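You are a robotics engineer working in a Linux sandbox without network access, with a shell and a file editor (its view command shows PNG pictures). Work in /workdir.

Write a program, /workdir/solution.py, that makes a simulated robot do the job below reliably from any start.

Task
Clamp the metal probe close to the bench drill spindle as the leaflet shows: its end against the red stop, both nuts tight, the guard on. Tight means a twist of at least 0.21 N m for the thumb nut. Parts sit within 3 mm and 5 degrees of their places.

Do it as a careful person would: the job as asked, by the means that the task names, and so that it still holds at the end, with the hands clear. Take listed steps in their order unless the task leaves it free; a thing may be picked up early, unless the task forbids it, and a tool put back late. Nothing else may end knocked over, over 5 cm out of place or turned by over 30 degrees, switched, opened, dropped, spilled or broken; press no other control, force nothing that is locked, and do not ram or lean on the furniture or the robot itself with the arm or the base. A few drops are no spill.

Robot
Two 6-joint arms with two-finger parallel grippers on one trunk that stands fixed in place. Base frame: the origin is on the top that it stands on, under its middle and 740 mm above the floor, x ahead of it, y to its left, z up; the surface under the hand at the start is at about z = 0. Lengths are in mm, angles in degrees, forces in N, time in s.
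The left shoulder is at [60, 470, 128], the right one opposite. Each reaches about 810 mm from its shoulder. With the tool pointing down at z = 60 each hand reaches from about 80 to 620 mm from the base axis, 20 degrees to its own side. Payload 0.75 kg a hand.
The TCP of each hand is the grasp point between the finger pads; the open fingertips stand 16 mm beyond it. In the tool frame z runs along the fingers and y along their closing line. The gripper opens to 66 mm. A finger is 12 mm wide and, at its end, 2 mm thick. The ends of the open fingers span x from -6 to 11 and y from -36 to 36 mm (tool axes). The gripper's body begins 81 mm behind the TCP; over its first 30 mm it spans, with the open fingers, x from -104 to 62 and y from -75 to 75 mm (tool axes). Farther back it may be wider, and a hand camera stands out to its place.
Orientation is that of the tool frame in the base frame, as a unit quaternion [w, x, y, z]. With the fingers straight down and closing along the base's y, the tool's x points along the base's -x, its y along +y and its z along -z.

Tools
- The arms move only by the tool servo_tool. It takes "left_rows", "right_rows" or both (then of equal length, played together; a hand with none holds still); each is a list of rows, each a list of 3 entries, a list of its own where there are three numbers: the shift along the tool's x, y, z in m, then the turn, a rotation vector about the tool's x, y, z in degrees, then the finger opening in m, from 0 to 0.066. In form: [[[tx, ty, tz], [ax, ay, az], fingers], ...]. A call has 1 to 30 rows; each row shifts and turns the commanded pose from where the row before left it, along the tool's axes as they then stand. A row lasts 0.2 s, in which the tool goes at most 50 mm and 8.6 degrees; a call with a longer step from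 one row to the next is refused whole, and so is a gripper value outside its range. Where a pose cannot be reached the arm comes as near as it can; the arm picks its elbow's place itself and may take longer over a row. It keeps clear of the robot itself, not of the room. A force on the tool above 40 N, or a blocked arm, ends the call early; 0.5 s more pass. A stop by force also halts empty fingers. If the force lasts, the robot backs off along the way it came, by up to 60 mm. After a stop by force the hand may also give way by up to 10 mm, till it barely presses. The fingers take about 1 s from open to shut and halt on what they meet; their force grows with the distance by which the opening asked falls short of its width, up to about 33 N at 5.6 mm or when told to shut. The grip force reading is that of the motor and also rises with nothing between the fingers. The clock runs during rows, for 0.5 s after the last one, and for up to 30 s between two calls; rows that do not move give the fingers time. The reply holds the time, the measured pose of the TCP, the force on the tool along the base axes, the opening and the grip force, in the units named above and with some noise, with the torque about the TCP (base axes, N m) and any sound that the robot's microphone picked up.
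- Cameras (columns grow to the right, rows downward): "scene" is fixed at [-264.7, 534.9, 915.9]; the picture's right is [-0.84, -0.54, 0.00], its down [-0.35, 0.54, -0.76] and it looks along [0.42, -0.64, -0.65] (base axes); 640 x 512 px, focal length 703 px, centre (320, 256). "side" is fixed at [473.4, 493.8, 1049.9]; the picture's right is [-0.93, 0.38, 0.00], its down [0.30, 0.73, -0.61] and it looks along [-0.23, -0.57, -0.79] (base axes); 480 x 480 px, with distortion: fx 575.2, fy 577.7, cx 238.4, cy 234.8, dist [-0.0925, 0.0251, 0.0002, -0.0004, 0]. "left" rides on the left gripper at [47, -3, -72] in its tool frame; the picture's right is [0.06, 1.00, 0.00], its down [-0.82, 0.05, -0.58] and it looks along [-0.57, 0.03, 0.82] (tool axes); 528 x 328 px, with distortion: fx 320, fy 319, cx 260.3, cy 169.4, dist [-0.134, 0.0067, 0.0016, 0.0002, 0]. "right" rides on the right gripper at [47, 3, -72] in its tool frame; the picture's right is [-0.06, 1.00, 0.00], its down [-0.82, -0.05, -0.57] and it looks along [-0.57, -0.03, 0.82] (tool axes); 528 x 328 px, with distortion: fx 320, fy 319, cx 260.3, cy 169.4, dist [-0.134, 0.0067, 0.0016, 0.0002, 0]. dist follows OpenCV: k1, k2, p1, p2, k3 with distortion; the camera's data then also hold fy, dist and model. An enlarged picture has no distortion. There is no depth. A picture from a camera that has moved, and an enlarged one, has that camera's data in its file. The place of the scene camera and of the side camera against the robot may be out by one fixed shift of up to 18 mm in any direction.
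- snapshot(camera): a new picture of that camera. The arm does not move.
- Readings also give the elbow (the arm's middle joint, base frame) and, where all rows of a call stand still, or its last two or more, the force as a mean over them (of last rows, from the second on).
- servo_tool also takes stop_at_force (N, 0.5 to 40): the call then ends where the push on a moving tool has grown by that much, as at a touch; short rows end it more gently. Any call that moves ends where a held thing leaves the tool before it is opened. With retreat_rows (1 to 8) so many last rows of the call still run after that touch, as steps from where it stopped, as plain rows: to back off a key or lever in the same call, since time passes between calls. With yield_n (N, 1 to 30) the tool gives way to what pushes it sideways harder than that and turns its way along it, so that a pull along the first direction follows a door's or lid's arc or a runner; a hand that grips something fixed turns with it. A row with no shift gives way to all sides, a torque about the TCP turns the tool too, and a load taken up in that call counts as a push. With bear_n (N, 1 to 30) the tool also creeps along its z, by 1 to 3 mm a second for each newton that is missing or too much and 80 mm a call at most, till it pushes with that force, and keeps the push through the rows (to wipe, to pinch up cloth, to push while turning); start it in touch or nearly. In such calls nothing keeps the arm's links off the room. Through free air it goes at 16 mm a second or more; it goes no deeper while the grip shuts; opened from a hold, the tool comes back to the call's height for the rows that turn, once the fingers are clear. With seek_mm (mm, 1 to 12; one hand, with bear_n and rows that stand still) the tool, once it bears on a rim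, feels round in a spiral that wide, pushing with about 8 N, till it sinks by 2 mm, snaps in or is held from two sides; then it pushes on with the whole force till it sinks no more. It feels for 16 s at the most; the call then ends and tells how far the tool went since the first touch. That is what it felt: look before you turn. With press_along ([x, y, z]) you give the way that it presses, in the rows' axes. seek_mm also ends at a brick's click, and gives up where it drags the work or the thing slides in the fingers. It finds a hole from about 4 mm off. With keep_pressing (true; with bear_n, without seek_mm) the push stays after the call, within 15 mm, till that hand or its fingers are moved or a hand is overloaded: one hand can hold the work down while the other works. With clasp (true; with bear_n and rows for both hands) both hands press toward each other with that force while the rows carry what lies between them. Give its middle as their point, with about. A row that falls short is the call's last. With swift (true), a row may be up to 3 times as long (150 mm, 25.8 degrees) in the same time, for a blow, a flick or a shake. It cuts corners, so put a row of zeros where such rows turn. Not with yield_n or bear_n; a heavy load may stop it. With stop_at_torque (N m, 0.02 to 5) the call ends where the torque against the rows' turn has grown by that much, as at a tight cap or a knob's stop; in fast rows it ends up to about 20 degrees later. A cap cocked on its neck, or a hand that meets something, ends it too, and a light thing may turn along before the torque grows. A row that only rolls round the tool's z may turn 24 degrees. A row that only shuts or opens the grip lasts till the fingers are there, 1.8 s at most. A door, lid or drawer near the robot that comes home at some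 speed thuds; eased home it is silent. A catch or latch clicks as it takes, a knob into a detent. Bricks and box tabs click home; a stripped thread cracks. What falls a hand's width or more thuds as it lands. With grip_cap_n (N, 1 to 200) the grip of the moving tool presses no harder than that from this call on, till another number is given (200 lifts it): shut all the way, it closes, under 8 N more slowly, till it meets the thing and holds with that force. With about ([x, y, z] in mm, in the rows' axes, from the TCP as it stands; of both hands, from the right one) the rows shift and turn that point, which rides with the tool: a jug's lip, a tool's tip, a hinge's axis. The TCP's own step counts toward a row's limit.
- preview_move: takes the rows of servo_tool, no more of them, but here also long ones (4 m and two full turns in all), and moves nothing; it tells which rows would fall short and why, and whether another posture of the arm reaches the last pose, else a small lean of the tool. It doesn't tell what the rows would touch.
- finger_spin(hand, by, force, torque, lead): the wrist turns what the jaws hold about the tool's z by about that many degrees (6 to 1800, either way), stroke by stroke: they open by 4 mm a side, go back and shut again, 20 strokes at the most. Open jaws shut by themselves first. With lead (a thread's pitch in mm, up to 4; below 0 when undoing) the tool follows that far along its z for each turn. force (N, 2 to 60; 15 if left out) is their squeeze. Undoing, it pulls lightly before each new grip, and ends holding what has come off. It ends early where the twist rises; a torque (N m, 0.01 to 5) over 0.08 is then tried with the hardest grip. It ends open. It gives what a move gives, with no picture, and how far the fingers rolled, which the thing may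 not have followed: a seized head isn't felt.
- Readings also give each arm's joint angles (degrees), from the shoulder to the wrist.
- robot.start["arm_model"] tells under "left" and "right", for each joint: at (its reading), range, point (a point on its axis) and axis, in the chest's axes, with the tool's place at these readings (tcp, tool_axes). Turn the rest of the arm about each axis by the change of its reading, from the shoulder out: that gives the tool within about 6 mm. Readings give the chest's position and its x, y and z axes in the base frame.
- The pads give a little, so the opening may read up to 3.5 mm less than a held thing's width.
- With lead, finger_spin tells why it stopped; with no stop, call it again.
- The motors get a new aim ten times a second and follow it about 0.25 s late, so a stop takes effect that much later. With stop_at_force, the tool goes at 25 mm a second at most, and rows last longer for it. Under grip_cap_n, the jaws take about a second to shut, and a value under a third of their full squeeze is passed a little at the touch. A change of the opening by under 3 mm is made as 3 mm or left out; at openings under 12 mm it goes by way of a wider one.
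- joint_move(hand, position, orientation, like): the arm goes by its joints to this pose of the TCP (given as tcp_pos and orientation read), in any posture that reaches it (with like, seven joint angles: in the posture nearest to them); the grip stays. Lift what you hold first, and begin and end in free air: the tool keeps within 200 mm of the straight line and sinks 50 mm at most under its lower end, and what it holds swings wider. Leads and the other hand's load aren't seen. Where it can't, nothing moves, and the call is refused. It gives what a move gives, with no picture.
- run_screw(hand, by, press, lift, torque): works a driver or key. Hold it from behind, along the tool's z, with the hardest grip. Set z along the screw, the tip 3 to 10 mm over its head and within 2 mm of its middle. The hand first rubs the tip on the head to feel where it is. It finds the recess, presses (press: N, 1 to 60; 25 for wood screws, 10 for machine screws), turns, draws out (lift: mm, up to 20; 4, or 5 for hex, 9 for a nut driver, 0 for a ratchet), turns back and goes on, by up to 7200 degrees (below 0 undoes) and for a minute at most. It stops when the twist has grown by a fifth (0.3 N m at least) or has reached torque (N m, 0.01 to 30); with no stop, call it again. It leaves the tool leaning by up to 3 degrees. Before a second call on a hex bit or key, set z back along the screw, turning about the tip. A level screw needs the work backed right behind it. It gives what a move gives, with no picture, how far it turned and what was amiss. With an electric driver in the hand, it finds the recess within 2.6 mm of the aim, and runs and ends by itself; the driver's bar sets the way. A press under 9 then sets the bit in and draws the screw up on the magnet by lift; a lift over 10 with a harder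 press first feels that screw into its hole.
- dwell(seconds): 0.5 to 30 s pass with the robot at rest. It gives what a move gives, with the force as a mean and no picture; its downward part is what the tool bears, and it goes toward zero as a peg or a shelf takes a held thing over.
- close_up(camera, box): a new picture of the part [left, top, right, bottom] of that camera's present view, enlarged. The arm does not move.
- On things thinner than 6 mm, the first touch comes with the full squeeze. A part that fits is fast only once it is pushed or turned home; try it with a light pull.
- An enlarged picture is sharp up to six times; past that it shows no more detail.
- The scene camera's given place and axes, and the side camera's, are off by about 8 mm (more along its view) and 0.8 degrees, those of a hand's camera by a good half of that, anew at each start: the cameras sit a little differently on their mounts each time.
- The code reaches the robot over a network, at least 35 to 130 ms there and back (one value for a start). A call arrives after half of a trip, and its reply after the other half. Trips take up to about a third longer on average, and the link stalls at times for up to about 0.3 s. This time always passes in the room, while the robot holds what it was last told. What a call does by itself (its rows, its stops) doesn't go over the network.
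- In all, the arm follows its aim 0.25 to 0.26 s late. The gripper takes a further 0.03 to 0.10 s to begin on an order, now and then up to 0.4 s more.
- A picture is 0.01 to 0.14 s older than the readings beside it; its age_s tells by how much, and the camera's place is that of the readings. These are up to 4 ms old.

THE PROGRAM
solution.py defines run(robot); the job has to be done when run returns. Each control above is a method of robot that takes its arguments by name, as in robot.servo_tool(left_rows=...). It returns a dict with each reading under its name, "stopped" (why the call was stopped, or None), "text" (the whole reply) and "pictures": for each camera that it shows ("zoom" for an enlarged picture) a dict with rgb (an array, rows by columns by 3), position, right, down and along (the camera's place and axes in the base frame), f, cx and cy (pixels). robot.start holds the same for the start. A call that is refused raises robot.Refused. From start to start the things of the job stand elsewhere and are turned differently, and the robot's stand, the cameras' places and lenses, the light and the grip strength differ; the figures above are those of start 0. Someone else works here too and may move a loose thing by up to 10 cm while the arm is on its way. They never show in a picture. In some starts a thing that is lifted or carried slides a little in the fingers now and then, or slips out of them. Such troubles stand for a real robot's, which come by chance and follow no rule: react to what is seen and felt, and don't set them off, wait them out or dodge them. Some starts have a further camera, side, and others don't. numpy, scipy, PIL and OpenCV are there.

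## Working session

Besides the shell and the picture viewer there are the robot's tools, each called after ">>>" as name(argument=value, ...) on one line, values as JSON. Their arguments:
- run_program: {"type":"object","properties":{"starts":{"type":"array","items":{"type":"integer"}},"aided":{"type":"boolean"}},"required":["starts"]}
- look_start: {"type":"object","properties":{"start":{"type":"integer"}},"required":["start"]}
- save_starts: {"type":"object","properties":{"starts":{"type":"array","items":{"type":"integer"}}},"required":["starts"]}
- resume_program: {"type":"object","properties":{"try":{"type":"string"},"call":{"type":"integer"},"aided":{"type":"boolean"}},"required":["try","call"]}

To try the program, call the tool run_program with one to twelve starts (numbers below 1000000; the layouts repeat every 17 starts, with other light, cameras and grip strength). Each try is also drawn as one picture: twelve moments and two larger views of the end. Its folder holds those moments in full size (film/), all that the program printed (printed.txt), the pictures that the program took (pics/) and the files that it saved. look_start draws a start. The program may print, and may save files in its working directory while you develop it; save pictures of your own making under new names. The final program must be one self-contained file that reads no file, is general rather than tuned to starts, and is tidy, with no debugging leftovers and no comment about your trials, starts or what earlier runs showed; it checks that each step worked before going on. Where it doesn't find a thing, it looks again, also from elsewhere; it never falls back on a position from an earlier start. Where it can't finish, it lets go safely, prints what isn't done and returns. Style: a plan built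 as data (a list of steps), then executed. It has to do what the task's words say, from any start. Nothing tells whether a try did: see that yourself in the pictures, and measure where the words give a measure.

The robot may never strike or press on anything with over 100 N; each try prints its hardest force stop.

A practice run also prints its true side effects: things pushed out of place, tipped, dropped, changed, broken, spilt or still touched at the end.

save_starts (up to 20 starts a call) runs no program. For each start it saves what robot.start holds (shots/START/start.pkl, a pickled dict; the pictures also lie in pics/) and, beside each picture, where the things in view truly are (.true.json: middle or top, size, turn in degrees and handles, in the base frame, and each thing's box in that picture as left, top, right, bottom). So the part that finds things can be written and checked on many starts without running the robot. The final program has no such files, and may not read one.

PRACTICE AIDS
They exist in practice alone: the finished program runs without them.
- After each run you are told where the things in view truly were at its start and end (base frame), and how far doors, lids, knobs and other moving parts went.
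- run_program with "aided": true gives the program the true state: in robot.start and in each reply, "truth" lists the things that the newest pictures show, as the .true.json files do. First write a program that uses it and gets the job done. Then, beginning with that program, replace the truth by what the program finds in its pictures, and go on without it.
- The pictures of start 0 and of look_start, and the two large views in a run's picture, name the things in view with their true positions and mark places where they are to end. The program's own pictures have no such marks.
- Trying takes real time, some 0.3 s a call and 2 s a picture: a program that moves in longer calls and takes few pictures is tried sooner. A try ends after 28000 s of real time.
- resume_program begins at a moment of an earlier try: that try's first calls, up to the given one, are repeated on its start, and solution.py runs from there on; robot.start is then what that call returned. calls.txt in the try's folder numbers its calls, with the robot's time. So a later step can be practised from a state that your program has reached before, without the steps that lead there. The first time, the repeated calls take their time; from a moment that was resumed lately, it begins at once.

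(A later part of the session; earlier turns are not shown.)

```bash
cd /workdir; for s in 17 19 21 22 23 24 27 28 29 30 32 33; do echo "=== $s"; grep -vE "^\s+(#[0-9]+ +)*\s*(settle|plate|measure|held|turned|nut|tighter|at grasp|gripped|down|result|found|slid|slide|ranged|stroke|wiggled)|^$|^=====|^fingers|^calib|^leaflet|direct|^ +(#[0-9]+ *)+$" runs/014_start$s/printed.txt | cut -c1-220; done
```

```text
=== 17
      #0       #1 fingers [ 0.6  -1.42  0.24  0.09  0.23 -0.29] 0.83
      #2       #3 fingers [-0.14 -0.02  0.37  0.01  0.11  0.08] 0.85
  far off [ 4.66 -3.8  -6.08] [-0.26 -0.18 -0.37  0.46  0.17 -0.45]
  far off [-1.12  2.74 -6.49] [ 0.03 -0.81 -0.09  0.69 -0.3  -0.24]
Fit the cradle by the end stop: the cradle is not where it was
detour [162.49 114.28  10.86] (10, 0.0, -30, 0.0) [ 121. -100.    0.    0.    0.    0.]
  far off [3.75 0.63 7.31] [-0.18 -1.48 -0.    0.78 -0.14 -0.06]
STOP stopped in row 7 (right hand): the held thing left the tool; the commanded pose is now the measured one 0.0 [-4.0, -6.3, -2.3]
Fit the cradle by the end stop: the cradle slipped out of the fingers
detour [181.56 -62.21  12.97] (-135, 6.0, 0, 0.0) [114.   -89.61  33.    46.72  80.93 -46.72]
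  far off [ 5.06 -3.78  0.33] [-0.07 -0.94  0.47  1.02 -0.15 -0.52]
  far off [-2.14 -4.55 -3.8 ] [ 0.48 -0.12  0.6   0.52  0.38 -0.18]
  far off [-4.08  4.5  -0.14] [ 0.42 -0.54  0.51  0.62 -0.24 -0.26]
detour [ 225.05 -426.24    4.71] (20, 0.0, 0, 0.0) [ 322.4 -480.     0.     0.     0.     0. ]
detour [ 144.77 -352.38    4.96] (30, 6.0, 0.0, 0.0) [ 122.08 -101.2     0.      0.      0.    -30.  ]
STOP stopped in row 6 (right hand): the held thing left the tool; the commanded pose is now the measured one 0.0 [0.1, 0.3, -0.4]
Put on the thumb nut by the drill: the thumb nut slipped out of the fingers
  far off [-5.47  2.63 -1.53] [ 0.2  -0.56  0.22 -0.13  0.45 -0.21]
  far off [5.05 1.48 3.48] [ 0.13 -0.21 -0.67 -0.8   0.69  0.07]
STOP stopped in row 5 (right hand): the torque grew by the amount asked; the commanded pose is now the measured one 28.4 [-6.6, -1.5, 0.2]
STOP stopped in row 21 (right hand): the force on the tool passed its limit at 40 N (the readings are from after the stop); the commanded pose is now the measured one 27.4 [-2.9, 2.4, -1.2]
detour [442.7   12.78  27.93] (-30, 12.0, 0, -23.799999999999997) [ 120. -100.    0.    0.    0.   30.]
  far off [ 7.01 -1.4   0.6 ] [ 0.35 -0.49  0.18 -0.72  0.17 -0.72]
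  far off [-2.12 -5.82 -5.62] [ 0.79 -1.85  2.31 -0.23 -0.93  0.17]
  far off [1.89 0.99 6.08] [ 0.27 -1.27  0.74  0.2   0.72 -0.82]
  far off [-5.3  -0.12 -5.59] [ 0.61 -0.85  0.77 -0.03 -0.44 -0.69]
The probe is clamped and the guard is on.
                                                                                                                                                                                                                            
=== 19
      #0       #1 fingers [ 1.21  2.51 -4.78 -0.3  -0.08 -0.33] 0.92
      #2       #3 fingers [-0.26 -0.    0.6  -0.02 -0.03  0.07] 0.87
detour [276.65  90.65  11.42] (10, 0.0, -30, 0.0) [ 121. -120.    0.    0.    0.    0.]
  far off [ 0.82 -5.47 -6.08] [ 0.12 -1.15  1.4   0.3  -1.07  0.08]
detour [ 234.86 -372.82    4.56] (0, 0.0, 0, 0.0) [ 122.4 -140.     0.     0.     0.     0. ]
STOP stopped in row 5 (right hand): the held thing left the tool; the commanded pose is now the measured one 0.0 [-0.4, 0.8, -0.5]
Fit the strap by the end stop: the strap slipped out of the fingers
detour [ 180.19 -251.85    4.17] (-20, 0.0, -18.0, 0.0) [ 122.4 -140.     0.     0.     0.     0. ]
Fit the strap by the end stop: the strap has moved
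STOP stopped in row 8 (right hand): the held thing left the tool; the commanded pose is now the measured one 0.0 [1.1, -0.6, 0.4]
Fit the collar by the end stop: the collar slipped out of the fingers
STOP stopped in row 4 (right hand): the torque grew by the amount asked; the commanded pose is now the measured one 28.8 [-5.7, -2.0, 0.4]
STOP stopped in row 22 (right hand): the force on the tool passed its limit at 47 N (the readings are from after the stop); the commanded pose is now the measured one 24.8 [-3.9, 1.0, 0.6]
Tighten the thumb nut by the end stop: the thumb nut does not come tight
STOP stopped in row 4 (right hand): the torque grew by the amount asked; the commanded pose is now the measured one 28.8 [3.4, 3.7, 1.5]
  far off [0.07 1.32 6.27] [-0.34 -0.17 -1.52 -0.18  0.52 -0.31]
  far off [-1.06  0.21  6.49] [-0.23 -0.87 -0.37 -0.21 -0.23 -0.07]
The probe is clamped and the guard is on.
                                                                                                                                                                                                                            
=== 21
      #0       #1 fingers [-8.54  1.89  1.04 -0.24 -0.03 -0.28] 0.89
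      #2       #3 fingers [-0.24  0.01  0.41 -0.12  0.16 -0.03] 0.88
  far off [  0.19  -1.14 -11.59] [-0.17 -0.89  1.01  0.54 -0.37 -0.17]
  far off [-1.95  0.91  6.16] [ 0.14 -1.8   0.64  0.93 -0.22 -0.37]
detour [ 226.37 -392.18    4.11] (0, 0.0, 0, 0.0) [ 122.4 -160.     0.     0.     0.     0. ]
  far off [ 4.82 -3.34 -3.52] [-0.37  0.24 -0.06  0.2   0.34 -0.55]
Tighten the thumb nut by the drill: the thumb nut does not come tight
STOP stopped in row 12 (right hand): the held thing left the tool; the commanded pose is now the measured one 0.0 [-0.3, -0.6, 1.1]
Tighten the thumb nut by the drill: the thumb nut does not come tight
STOP stopped in row 10 (right hand): the torque grew by the amount asked; the commanded pose is now the measured one 27.8 [-4.9, -2.5, 0.1]
STOP stopped in row 4 (right hand): the torque grew by the amount asked; the commanded pose is now the measured one 28.8 [1.0, 0.5, 0.3]
detour [453.03 -17.79  28.75] (40, 12.0, 44, 23.799999999999997) [ 120. -140.    0.    0.    0.   30.]
  far off [ 3.83 -3.47 -3.84] [-0.53  0.44  0.43  0.36 -0.34 -0.79]
  far off [ 6.77 -5.45 -4.17] [-0.57  0.01  0.33  1.26  0.34 -0.55]
  far off [-2.93  0.64  6.97] [-0.27 -1.18  0.04  1.88 -1.11 -1.32]
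  far off [-1.95  4.18  4.27] [-0.57 -0.04 -0.09  1.6  -1.05 -1.23]
The probe is clamped and the guard is on.
                                                                                                                                                                                                                            
=== 22
      #0       #1 fingers [-2.83 -2.17  3.45  0.11  0.03 -0.33] 0.84
      #2       #3 fingers [ 0.04 -0.01 -0.08  0.06  0.05  0.12] 0.86
detour [186.54 -66.11  11.61] (0, 0.0, 0, 0.0) [120.5  -59.13   0.     0.     0.    60.  ]
  far off [ 0.11 -3.42 -9.17] [-0.07 -0.35 -0.37  1.01 -0.16 -0.49]
detour [ 195.15 -440.96    4.34] (35, 0.0, 0, 0.0) [ 401.2  -482.08    0.      0.      0.    -60.  ]
detour [ 145.52 -367.27    4.9 ] (30, 0.0, 36, 0.0) [ 182.08 -341.2     0.      0.      0.    -30.  ]
  far off [9.21 1.57 8.3 ] [ 0.09  0.5  -0.59  0.56 -0.05 -0.06]
STOP stopped in row 2 (right hand): the force on the tool passed its limit at 41 N (the readings are from after the stop); the commanded pose is now the measured one 18.9 [-1.0, -0.5, 4.1]
STOP stopped in row 3 (right hand): the force on the tool passed its limit at 41 N (the readings are from after the stop); the commanded pose is now the measured one 19.2 [-1.6, -0.1, -6.0]
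Fit the strap by the end stop: the strap is not where it was
  far off [-0.49 -4.2  -6.57] [ 0.44  1.78  0.76  0.23 -1.13 -0.48]
STOP stopped in row 6 (right hand): the torque grew by the amount asked; the commanded pose is now the measured one 28.3 [-6.2, -0.9, 0.4]
STOP stopped in row 8 (right hand): the torque grew by the amount asked; the commanded pose is now the measured one 28.3 [-6.6, -2.6, 0.2]
  far off [ 1.63 -4.88 -7.16] [ 0.38  1.31  0.29  0.68 -0.68 -0.66]
  far off [6.4  2.02 3.03] [ 0.39  0.97  0.02  1.28 -1.76 -0.12]
The probe is clamped and the guard is on.
                                                                                                                                                                                                                            
=== 23
      #0       #1 fingers [-3.64  3.   -1.7  -0.56 -0.24 -0.11] 0.81
      #2       #3 fingers [-0.1  -0.01  0.16 -0.21 -0.04 -0.1 ] 0.86
  far off [ 3.27 -3.74 -3.58] [ 0.04 -0.32  0.04  0.38 -0.15  0.12]
Fit the cradle by the drill: the cradle is not where it was
detour [  94.93 -321.9     6.37] (30, 0.0, 0, 0.0) [ 122.08 -138.8     0.      0.      0.     30.  ]
  far off [ 2.43 -3.66 -4.28] [-0.12 -0.29 -0.28  0.67  0.49 -0.49]
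  far off [-3.58  1.11  4.69] [ 0.1  -0.92 -0.4   0.84 -0.21 -0.65]
detour [ 157.85 -380.25    5.18] (30, 0.0, 18.0, 0.0) [ 122.08 -141.2     0.      0.      0.    -30.  ]
STOP stopped in row 8 (right hand): the torque grew by the amount asked; the commanded pose is now the measured one 28.3 [-4.8, -0.7, -0.2]
STOP stopped in row 8 (right hand): the torque grew by the amount asked; the commanded pose is now the measured one 29.1 [-6.6, -2.1, -0.2]
  far off [ 0.91 -2.3  -7.15] [-0.31  0.08 -0.37  0.46 -0.06 -0.88]
The probe is clamped and the guard is on.
                                                                                                                                                                                                                            
=== 24
      #0       #1 fingers [ 6.15 -3.9  -3.61  0.24 -0.23 -0.63] 0.84
      #2       #3 fingers [-0.19 -0.05  0.61 -0.   -0.04 -0.1 ] 0.79
detour [ 196.39 -352.36    4.61] (35, 0.0, 0, 0.0) [ 200.  -162.4    0.     0.     0.   -90. ]
Fit the strap by the drill: the strap is not where it was
detour [  98.02 -348.03    4.56] (35, 6.0, 0.0, 0.0) [ 202.4 -160.     0.     0.     0.     0. ]
  far off [-1.67 -4.17 -4.6 ] [ 0.19 -0.25  0.5   0.04 -0.23  0.25]
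STOP stopped in row 6 (right hand): the torque grew by the amount asked; the commanded pose is now the measured one 28.9 [-3.7, 0.2, 0.0]
STOP stopped in row 23 (right hand): the force on the tool passed its limit at 47 N (the readings are from after the stop); the commanded pose is now the measured one 24.6 [-3.0, -0.7, 0.3]
Tighten the thumb nut by the end stop: the thumb nut does not come tight
STOP stopped in row 6 (right hand): the torque grew by the amount asked; the commanded pose is now the measured one 28.6 [-7.5, -4.1, -0.8]
The probe is clamped and the guard is on.
                                                                                                                                                                                                                            
=== 27
      #0       #1 fingers [ 4.93  6.5  -1.98 -0.11  0.62 -0.53] 0.88
      #2       #3 fingers [-0.17  0.06  0.58  0.03  0.38  0.01] 0.81
  far off [-1.13  1.53 -7.25] [ 0.02 -0.45  0.04  0.07 -0.26 -0.01]
Fit the cradle by the drill: the cradle is not where it was
detour [ 135.56 -343.98    5.73] (25, 0.0, 0, 0.0) [ 138.8  -317.92    0.      0.      0.    120.  ]
STOP stopped in row 12 (right hand): the held thing left the tool; the commanded pose is now the measured one 0.0 [2.7, 1.4, 0.3]
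Fit the collar by the end stop: the collar slipped out of the fingers
Fit the collar by the end stop: the fingers missed the collar
Fit the collar by the end stop: the collar is not where it was
STOP stopped in row 12 (right hand): the torque grew by the amount asked; the commanded pose is now the measured one 28.4 [-3.9, -2.1, -0.3]
STOP stopped in row 8 (right hand): the torque grew by the amount asked; the commanded pose is now the measured one 29.2 [-6.4, -3.0, -3.1]
  far off [ 0.74 -4.27 -4.95] [ 0.59 -1.19  1.95 -0.45 -1.02  1.58]
The probe is clamped and the guard is on.
                                                                                                                                                                                                                            
=== 28
      #0       #1 fingers [-0.74 -2.3  -0.69 -0.41  0.06 -0.03] 0.89
      #2       #3 fingers [-0.25  0.03  0.57  0.06  0.04  0.22] 0.85
detour [ 196.57 -363.02    5.21] (15, 0.0, 0, 0.0) [ 322.4 -460.     0.     0.     0.     0. ]
Fit the strap by the end stop: there is no free way for the arm
Fit the strap by the end stop: there is no free way for the arm
Fit the strap by the end stop: there is no free way for the arm
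Fit the strap by the end stop: there is no free way for the arm
Fit the strap by the end stop: there is no free way for the arm
Fit the strap by the end stop: there is no free way for the arm
Fit the strap by the end stop: there is no free way for the arm
Giving up: there is no free way for the arm
The hand cannot stand back: there is no free way for the arm
Not done: Fit the strap by the end stop; Fit the collar by the drill; Fit the collar by the end stop; Put on the thumb nut by the drill; Put on the thumb nut by the end stop; Tighten the thumb nut by the drill; Tighten t
                                                                                                                                                                                                                            
=== 29
      #0       #1 fingers [-2.3   2.27 -1.91 -0.59 -0.18 -0.08] 0.91
      #2       #3 fingers [ 0.02  0.04 -0.07 -0.09 -0.02  0.16] 0.85
  far off [ 0.4   4.04 -5.59] [ 0.18 -0.32 -0.27 -0.02 -0.19  0.22]
Fit the cradle by the end stop: the cradle is not where it was
detour [346.41  69.31  11.25] (-35, 0.0, -30, 0.0) [ 141. -140.    0.    0.    0.    0.]
  far off [0.89 0.1  7.16] [-0.02 -1.58  0.76  0.3  -0.54  0.05]
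detour [ 232.46 -390.66    4.61] (0, 0.0, 0, 0.0) [ 142.4 -160.     0.     0.     0.     0. ]
  far off [-0.54  6.62  0.23] [ 0.32 -0.55  0.75 -0.22 -0.5   0.69]
  far off [ 5.55 -2.84  0.37] [-0.77 -0.09  0.52 -0.65 -0.48 -0.67]
  far off [7.28 0.02 1.26] [-0.86  0.27  0.25 -0.68 -0.52 -0.78]
STOP stopped in row 7 (right hand): the torque grew by the amount asked; the commanded pose is now the measured one 28.5 [-6.3, -0.6, -0.7]
STOP stopped in row 11 (right hand): the torque grew by the amount asked; the commanded pose is now the measured one 28.9 [-5.3, -0.9, 0.2]
detour [363.67   4.02  28.73] (5, 6.0, 0, 0.0) [ 160. -140.    0.    0.    0.    0.]
  far off [ 8.01 -0.06 -2.31] [-0.52 -0.2   1.39 -0.58 -1.66 -0.71]
Fit the guard: the arm does not get where it should
detour [364.1    3.85  28.99] (10, 0.0, 0.0, 0.0) [ 160. -140.    0.    0.    0.    0.]
  far off [ 2.54  3.58 19.15] [-0.22 -3.    3.   -0.16 -3.   -0.34]
  far off [-4.39  0.87 -4.37] [ 0.26  0.09  1.94 -0.87 -1.67  1.47]
  far off [ 5.38 -0.16 -4.35] [-0.36  0.01  1.9  -1.8  -1.43  1.67]
The probe is clamped and the guard is on.
                                                                                                                                                                                                                            
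=== 30
      #0       #1 fingers [-4.69 -4.89 -2.11 -0.17  0.22 -0.17] 0.9
      #2       #3 fingers [-0.22 -0.1   0.36 -0.06  0.14  0.1 ] 0.89
detour [ 229.53 -497.92    4.28] (15, 0.0, 0, 0.0) [ 242.08 -478.8     0.      0.      0.     30.  ]
STOP stopped in row 13 (right hand): the torque grew by the amount asked; the commanded pose is now the measured one 28.7 [-4.7, -5.2, 1.4]
STOP stopped in row 12 (right hand): the torque grew by the amount asked; the commanded pose is now the measured one 28.4 [-7.0, -1.7, -0.2]
  far off [  0.35  -6.92 -13.27] [ 0.02 -0.3   0.95  0.54 -0.87 -0.31]
Fit the guard: the guard is not where it was
Fit the guard: the guard is not where it was
  far off [-1.61 -6.73  2.57] [ 0.14 -2.05  2.03  0.61 -1.41  0.35]
The probe is clamped and the guard is on.
                                                                                                                                                                                                                            
=== 32
      #0       #1 fingers [ 5.86  4.58 -4.71  0.13  0.   -0.29] 0.9
      #2       #3 fingers [-0.31  0.1   0.84  0.21 -0.06  0.22] 0.8
STOP stopped in row 7 (right hand): the torque grew by the amount asked; the commanded pose is now the measured one 28.6 [-5.2, -0.4, -0.2]
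STOP stopped in row 4 (right hand): the torque grew by the amount asked; the commanded pose is now the measured one 28.6 [0.9, 0.5, 0.4]
The probe is clamped and the guard is on.
                                                                                                                                                                                                                            
=== 33
      #0       #1 fingers [ 3.19  1.9  -1.21 -0.59  0.08 -0.39] 0.87
      #2       #3 fingers [-0.16 -0.07  0.45 -0.2   0.05 -0.12] 0.85
detour [  98.78 -117.15   10.84] (0, 0.0, 0, 0.0) [ 121. -140.    0.    0.    0.    0.]
STOP stopped in row 26 (right hand): the held thing left the tool; the commanded pose is now the measured one 0.0 [1.6, 0.6, 1.0]
Fit the cradle by the end stop: the cradle slipped out of the fingers
  gone probe [ 184.33 -258.99   25.96]
detour [ 172.72 -269.29   13.77] (90, 6.0, 0, 0.0) [ 121. -148.   14.   90.    0.    0.]
detour [ 120. -160.   14.] (90, 6.0, 0, 0.0) [ 121. -128.   14.   90.    0.    0.]
detour [ 120. -140.   14.] (90, 6.0, 0, 0.0) [ 121. -128.   14.   90.    0.    0.]
Fit the cradle by the end stop: there is no way to hold the cradle
detour [ 120. -140.   14.] (90, 6.0, 0, 0.0) [ 121. -128.   14.   90.    0.    0.]
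detour [ 120. -140.   14.] (90, 6.0, 0, 0.0) [ 121. -128.   14.   90.    0.    0.]
detour [ 120. -140.   14.] (90, 6.0, 0, 0.0) [ 121. -128.   14.   90.    0.    0.]
Fit the cradle by the end stop: there is no way to hold the cradle
detour [ 120. -140.   14.] (90, 6.0, 0, 0.0) [ 121. -128.   14.   90.    0.    0.]
detour [ 120. -140.   14.] (90, 6.0, 0, 0.0) [ 121. -128.   14.   90.    0.    0.]
detour [ 120. -140.   14.] (90, 6.0, 0, 0.0) [ 121. -128.   14.   90.    0.    0.]
Fit the cradle by the end stop: there is no way to hold the cradle
detour [ 120. -140.   14.] (90, 6.0, 0, 0.0) [ 121. -128.   14.   90.    0.    0.]
detour [ 120. -140.   14.] (90, 6.0, 0, 0.0) [ 121. -128.   14.   90.    0.    0.]
detour [ 120. -140.   14.] (90, 6.0, 0, 0.0) [ 121. -128.   14.   90.    0.    0.]
Fit the cradle by the end stop: there is no way to hold the cradle
detour [ 120. -140.   14.] (90, 6.0, 0, 0.0) [ 121. -128.   14.   90.    0.    0.]
detour [ 120. -140.   14.] (90, 6.0, 0, 0.0) [ 121. -128.   14.   90.    0.    0.]
detour [ 120. -140.   14.] (90, 6.0, 0, 0.0) [ 121. -128.   14.   90.    0.    0.]
Fit the cradle by the end stop: there is no way to hold the cradle
detour [ 120. -140.   14.] (90, 6.0, 0, 0.0) [ 121. -128.   14.   90.    0.    0.]
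detour [ 120. -140.   14.] (90, 6.0, 0, 0.0) [ 121. -128.   14.   90.    0.    0.]
detour [ 120. -140.   14.] (90, 6.0, 0, 0.0) [ 121. -128.   14.   90.    0.    0.]
Fit the cradle by the end stop: there is no way to hold the cradle
Giving up: there is no way to hold the cradle
  far off [2.41 6.66 3.52] [-0.    0.09 -0.4   1.26 -1.05 -0.5 ]
Not done: Fit the cradle by the end stop; Fit the end stop; Lay the probe in; Fit the strap by the drill; Fit the strap by the end stop; Fit the collar by the drill; Fit the collar by the end stop; Put on the thumb nut b
                                                                                                                                                                                                                            
```

```bash
cd /workdir; for s in 17; do echo "=== $s"; awk '/===== Tighten the thumb nut by the drill/,/===== Fit the guard/' runs/014_start$s/printed.txt | grep -vE "settle|plate" | sed -E 's/ +#[0-9]+//g' | cut -c1-230; done
```

```text
=== 17
===== Tighten the thumb nut by the drill
  stroke 90 35 [ 29.26  17.47 102.66  32.    78.45  53.04]
   nut [-0.5  -0.28  7.7  -0.29 -0.15  0.01] 0.73 [{'centre': [311.0, -281.0, 78.0], 'yaw': -85.0, 'tilt': 0}, {'centre': [311.0, -195.0, 78.0], 'yaw': -99.0, 'tilt': 0}]
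  turned 0 686.2 7.7 29.0 0.06 [0.05, 0.3, 0.04] [3.5, 2.0, 4.3]
  turned 1 692.9 7.4 29.0 0.07 [-0.06, 0.28, 0.06] [0.4, -1.1, 7.9]
  turned 2 699.8 7.1 28.9 0.09 [-0.02, 0.26, 0.08] [-0.9, -2.7, 8.7]
  turned 3 707.0 6.8 28.4 0.04 [0.11, 0.35, 0.02] [-2.2, -5.7, 9.6]
   nut [-0.48  0.11  6.31 -0.03  0.33  0.  ] 0.74 [{'centre': [311.0, -281.0, 78.0], 'yaw': -85.0, 'tilt': 0}, {'centre': [311.0, -195.0, 76.0], 'yaw': -109.0, 'tilt': 0}]
  turned 4 715.7 6.3 28.4 0.1 [-0.03, 0.32, 0.08] [1.8, -0.3, 6.3]
  turned 5 722.3 6.0 28.4 0.08 [0.11, 0.32, 0.07] [-1.2, -3.5, 8.0]
  turned 6 731.3 5.7 28.4 0.07 [-0.02, 0.37, 0.06] [-0.2, -2.1, 8.0]
  turned 7 738.3 5.4 28.4 0.13 [0.01, 0.45, 0.1] [-0.5, -4.9, 8.0]
   nut [-0.33 -0.54  5.15 -0.09  0.23  0.  ] 0.74 [{'centre': [311.0, -281.0, 78.0], 'yaw': -85.0, 'tilt': 0}, {'centre': [311.0, -195.0, 75.0], 'yaw': -112.0, 'tilt': 0}]
  turned 8 745.9 5.2 28.4 0.05 [0.03, 0.36, 0.04] [0.0, -2.2, 6.3]
  turned 9 752.0 4.8 28.4 0.1 [-0.05, 0.39, 0.09] [-0.5, -2.7, 8.0]
  turned 10 761.0 4.5 28.4 0.06 [0.08, 0.28, 0.05] [-2.2, -5.0, 10.0]
  turned 11 768.4 4.2 28.4 0.06 [0.02, 0.24, 0.04] [-2.5, -6.5, 9.4]
   nut [-0.69 -0.46  4.2  -0.18  0.12  0.  ] 0.73 [{'centre': [311.0, -281.0, 78.0], 'yaw': -85.0, 'tilt': 0}, {'centre': [311.0, -195.0, 74.0], 'yaw': -112.0, 'tilt': 0}]
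  turned 12 777.6 4.2 28.4 0.05 [0.04, 0.2, 0.03] [-0.5, -4.4, 8.7]
  turned 13 787.4 3.9 28.4 0.09 [-0.07, 0.41, 0.07] [0.9, -2.3, 7.9]
  turned 14 794.3 3.6 28.4 0.1 [-0.02, 0.26, 0.07] [6.3, 4.0, 0.5]
  turned 15 803.5 3.3 28.4 0.09 [0.01, 0.37, 0.06] [1.6, -2.4, 5.9]
   nut [-0.44 -0.35  2.53 -0.09  0.16  0.  ] 0.73 [{'centre': [311.0, -281.0, 78.0], 'yaw': -85.0, 'tilt': 0}, {'centre': [311.0, -195.0, 73.0], 'yaw': -112.0, 'tilt': 0}]
  turned 16 810.2 2.5 28.4 0.09 [0.02, 0.31, 0.06] [0.1, -5.3, 8.2]
  turned 17 819.6 2.2 28.4 0.08 [0.05, 0.23, 0.06] [1.6, -0.9, 4.4]
  turned 18 826.1 1.9 28.4 0.1 [0.09, 0.38, 0.08] [1.7, -1.7, 4.6]
  turned 19 835.0 1.6 28.6 0.07 [-0.11, 0.39, 0.06] [-0.1, -2.5, 7.8]
   nut [-0.51 -0.48  1.29 -0.23  0.27  0.  ] 0.73 [{'centre': [311.0, -281.0, 78.0], 'yaw': -85.0, 'tilt': 0}, {'centre': [311.0, -195.0, 71.0], 'yaw': -113.0, 'tilt': 0}]
  turned 20 842.7 1.3 28.4 0.06 [0.04, 0.28, 0.04] [1.1, -2.4, 4.9]
  turned 21 851.7 1.0 28.6 0.07 [-0.07, 0.36, 0.06] [-2.5, -5.9, 9.8]
  turned 22 859.0 0.7 28.6 0.1 [-0.08, 0.3, 0.08] [-2.6, -6.2, 8.9]
  turned 23 866.4 0.4 28.6 0.14 [-0.06, 0.33, 0.12] [-3.6, -7.8, 9.7]
   nut [-0.54 -0.18  0.23 -0.16  0.22  0.  ] 0.74 [{'centre': [311.0, -281.0, 78.0], 'yaw': -85.0, 'tilt': 0}, {'centre': [311.0, -195.0, 70.0], 'yaw': -110.0, 'tilt': 0}]
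STOP stopped in row 5 (right hand): the torque grew by the amount asked; the commanded pose is now the measured one 28.4 [-6.6, -1.5, 0.2]
  turned 24 871.8 0.2 28.4 -0.45 [0.1, -0.31, -0.38] [-6.6, -1.5, 0.2]
   nut [-0.55 -0.38 -0.09 -0.33 -0.23 -0.  ] 0.71 [{'centre': [311.0, -281.0, 78.0], 'yaw': -85.0, 'tilt': 0}, {'centre': [311.0, -195.0, 70.0], 'yaw': -127.0, 'tilt': 0}]
  tighter 0 -0.8 0.38 0.08 [-0.11, 0.26, 0.38] [1.3, -0.8, 12.0] 29.0
  tighter 2 1.1 0.44 0.08 [-0.08, 0.24, 0.4] [4.3, 3.2, 5.3] 29.2
  tighter 4 3.1 0.39 0.08 [-0.08, 0.15, 0.35] [5.2, 1.1, 5.7] 29.2
  tighter 6 5.3 0.32 0.08 [0.08, 0.27, 0.29] [3.8, 0.6, 5.0] 29.2
  tighter 8 7.0 0.41 0.08 [-0.05, 0.21, 0.38] [4.8, 0.6, 6.4] 29.0
  tighter 10 9.5 0.44 0.08 [-0.12, 0.27, 0.4] [4.6, 0.8, 5.9] 28.9
  tighter 12 11.6 0.16 0.08 [-0.06, -0.03, 0.16] [0.1, 0.1, 3.7] 28.8
  tighter 14 13.6 0.39 0.08 [-0.06, 0.22, 0.35] [4.4, 1.0, 5.9] 28.6
  tighter 16 15.9 0.36 0.08 [-0.11, 0.26, 0.33] [3.7, 0.6, 5.7] 28.6
  tighter 18 17.1 0.49 0.08 [-0.16, 0.29, 0.45] [5.4, -0.2, 6.2] 28.4
   nut [-0.26 -0.3   0.26 -0.25  0.23  0.  ] 0.73 [{'centre': [311.0, -281.0, 78.0], 'yaw': -85.0, 'tilt': 0}, {'centre': [311.0, -195.0, 70.0], 'yaw': -129.0, 'tilt': 0}]

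===== state 11 call 562 clock 890.8 real 1870 cpu 76
===== Tighten the thumb nut by the end stop
  stroke 165 35 [38.62 22.48 94.64 -3.35 97.73 -5.2 ]
   nut [-0.18 -0.38  7.95  0.67 -0.44  0.01] 0.69 [{'centre': [311.0, -281.0, 78.0], 'yaw': -85.0, 'tilt': 0}, {'centre': [311.0, -195.0, 70.0], 'yaw': -129.0, 'tilt': 0}]
  turned 0 910.4 8.0 28.6 0.11 [0.04, 0.21, 0.04] [10.4, 2.8, -0.6]
  turned 1 919.6 7.4 28.9 0.14 [0.1, 0.16, 0.11] [-0.5, -6.6, 10.5]
  turned 2 929.6 6.8 28.8 0.12 [0.11, 0.23, 0.07] [4.3, -2.1, 7.4]
  turned 3 939.3 6.2 28.6 0.12 [0.14, 0.34, 0.06] [6.8, -1.1, 5.1]
   nut [ 0.11 -0.3   5.46  0.27 -0.39  0.  ] 0.67 [{'centre': [311.0, -281.0, 76.0], 'yaw': -18.0, 'tilt': 0}, {'centre': [311.0, -195.0, 70.0], 'yaw': -129.0, 'tilt': 0}]
  turned 4 949.2 5.5 29.0 0.17 [0.16, 0.3, 0.11] [4.8, -2.0, 5.3]
  turned 5 959.2 4.9 28.6 0.14 [0.16, 0.42, 0.08] [6.9, -0.1, 3.5]
  turned 6 968.7 4.3 29.0 0.24 [0.09, 0.33, 0.18] [6.4, -0.2, 4.5]
  turned 7 978.7 3.7 28.6 0.18 [0.13, 0.31, 0.1] [12.7, 5.1, 0.6]
   nut [-0.11 -0.35  3.32  0.13 -0.42  0.  ] 0.68 [{'centre': [311.0, -281.0, 73.0], 'yaw': 41.0, 'tilt': 0}, {'centre': [311.0, -195.0, 70.0], 'yaw': -129.0, 'tilt': 0}]
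  turned 8 989.4 3.3 29.0 0.13 [0.23, 0.22, 0.07] [5.4, -1.4, 4.7]
  turned 9 999.3 2.7 28.4 0.17 [0.25, 0.2, 0.09] [10.3, 2.3, 0.3]
  turned 10 1009.5 2.2 29.0 0.22 [0.06, 0.26, 0.16] [4.2, -3.4, 6.7]
  turned 11 1021.2 1.6 28.4 0.16 [0.29, 0.32, 0.1] [5.9, -0.1, 4.5]
   nut [ 0.05  0.07  0.97  0.51 -0.44  0.  ] 0.69 [{'centre': [311.0, -281.0, 71.0], 'yaw': 102.0, 'tilt': 0}, {'centre': [311.0, -195.0, 70.0], 'yaw': -129.0, 'tilt': 0}]
  turned 12 1031.2 1.0 29.0 0.22 [0.1, 0.36, 0.13] [11.9, 2.0, 0.6]
STOP stopped in row 21 (right hand): the force on the tool passed its limit at 40 N (the readings are from after the stop); the commanded pose is now the measured one 27.4 [-2.9, 2.4, -1.2]
  turned 13 1042.1 0.4 27.4 -0.38 [-0.03, -0.15, -0.39] [-2.9, 2.4, -1.2]
   nut [ 0.22 -0.38  0.24  0.47 -1.09  0.  ] 0.68 [{'centre': [311.0, -281.0, 70.0], 'yaw': -137.0, 'tilt': 0}, {'centre': [311.0, -195.0, 70.0], 'yaw': -129.0, 'tilt': 0}]
  tighter 0 -0.6 0.29 0.16 [-0.04, -0.33, 0.28] [-9.2, -6.8, 3.0] 29.2
  tighter 2 1.0 0.27 0.16 [0.09, -0.18, 0.27] [-8.3, -7.1, 2.0] 29.2
  tighter 4 2.9 0.18 0.16 [0.03, -0.12, 0.18] [-7.2, -6.0, 1.4] 29.2
  tighter 6 5.5 0.23 0.16 [-0.18, 0.01, 0.23] [-4.3, -2.9, 4.6] 29.2
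  tighter 8 7.5 0.18 0.16 [-0.32, 0.1, 0.17] [-0.5, 1.2, 5.9] 29.0
  tighter 10 9.5 0.2 0.16 [-0.3, 0.08, 0.2] [-0.4, -0.4, 3.9] 28.9
  tighter 12 11.7 0.13 0.16 [-0.31, 0.09, 0.13] [0.6, 0.2, 5.3] 28.8
  tighter 14 14.4 0.12 0.16 [-0.35, 0.09, 0.1] [7.1, 5.6, 6.7] 28.6
  tighter 16 16.1 0.19 0.16 [-0.35, 0.16, 0.17] [9.3, 7.0, 7.5] 28.4
  tighter 18 17.0 0.31 0.16 [-0.31, 0.17, 0.3] [10.1, 6.3, 5.4] 28.4
  tighter 20 18.8 0.46 0.16 [-0.26, -0.01, 0.45] [5.5, 3.1, 0.2] 28.4
  tighter 22 20.1 0.44 0.16 [-0.16, -0.01, 0.43] [6.3, 3.3, 0.8] 28.4
  tighter 24 22.1 0.49 0.16 [-0.14, 0.11, 0.48] [7.7, 3.8, 2.4] 28.4
  tighter 26 23.9 0.59 0.16 [-0.32, 0.05, 0.57] [6.4, 4.0, 1.2] 28.6
   nut [ 0.22 -0.27  0.07  0.48 -0.61  0.  ] 0.69 [{'centre': [311.0, -281.0, 70.0], 'yaw': -141.0, 'tilt': 0}, {'centre': [311.0, -195.0, 70.0], 'yaw': -129.0, 'tilt': 0}]

===== state 12 call 639 clock 1066.8 real 2301 cpu 80
===== Fit the guard
```

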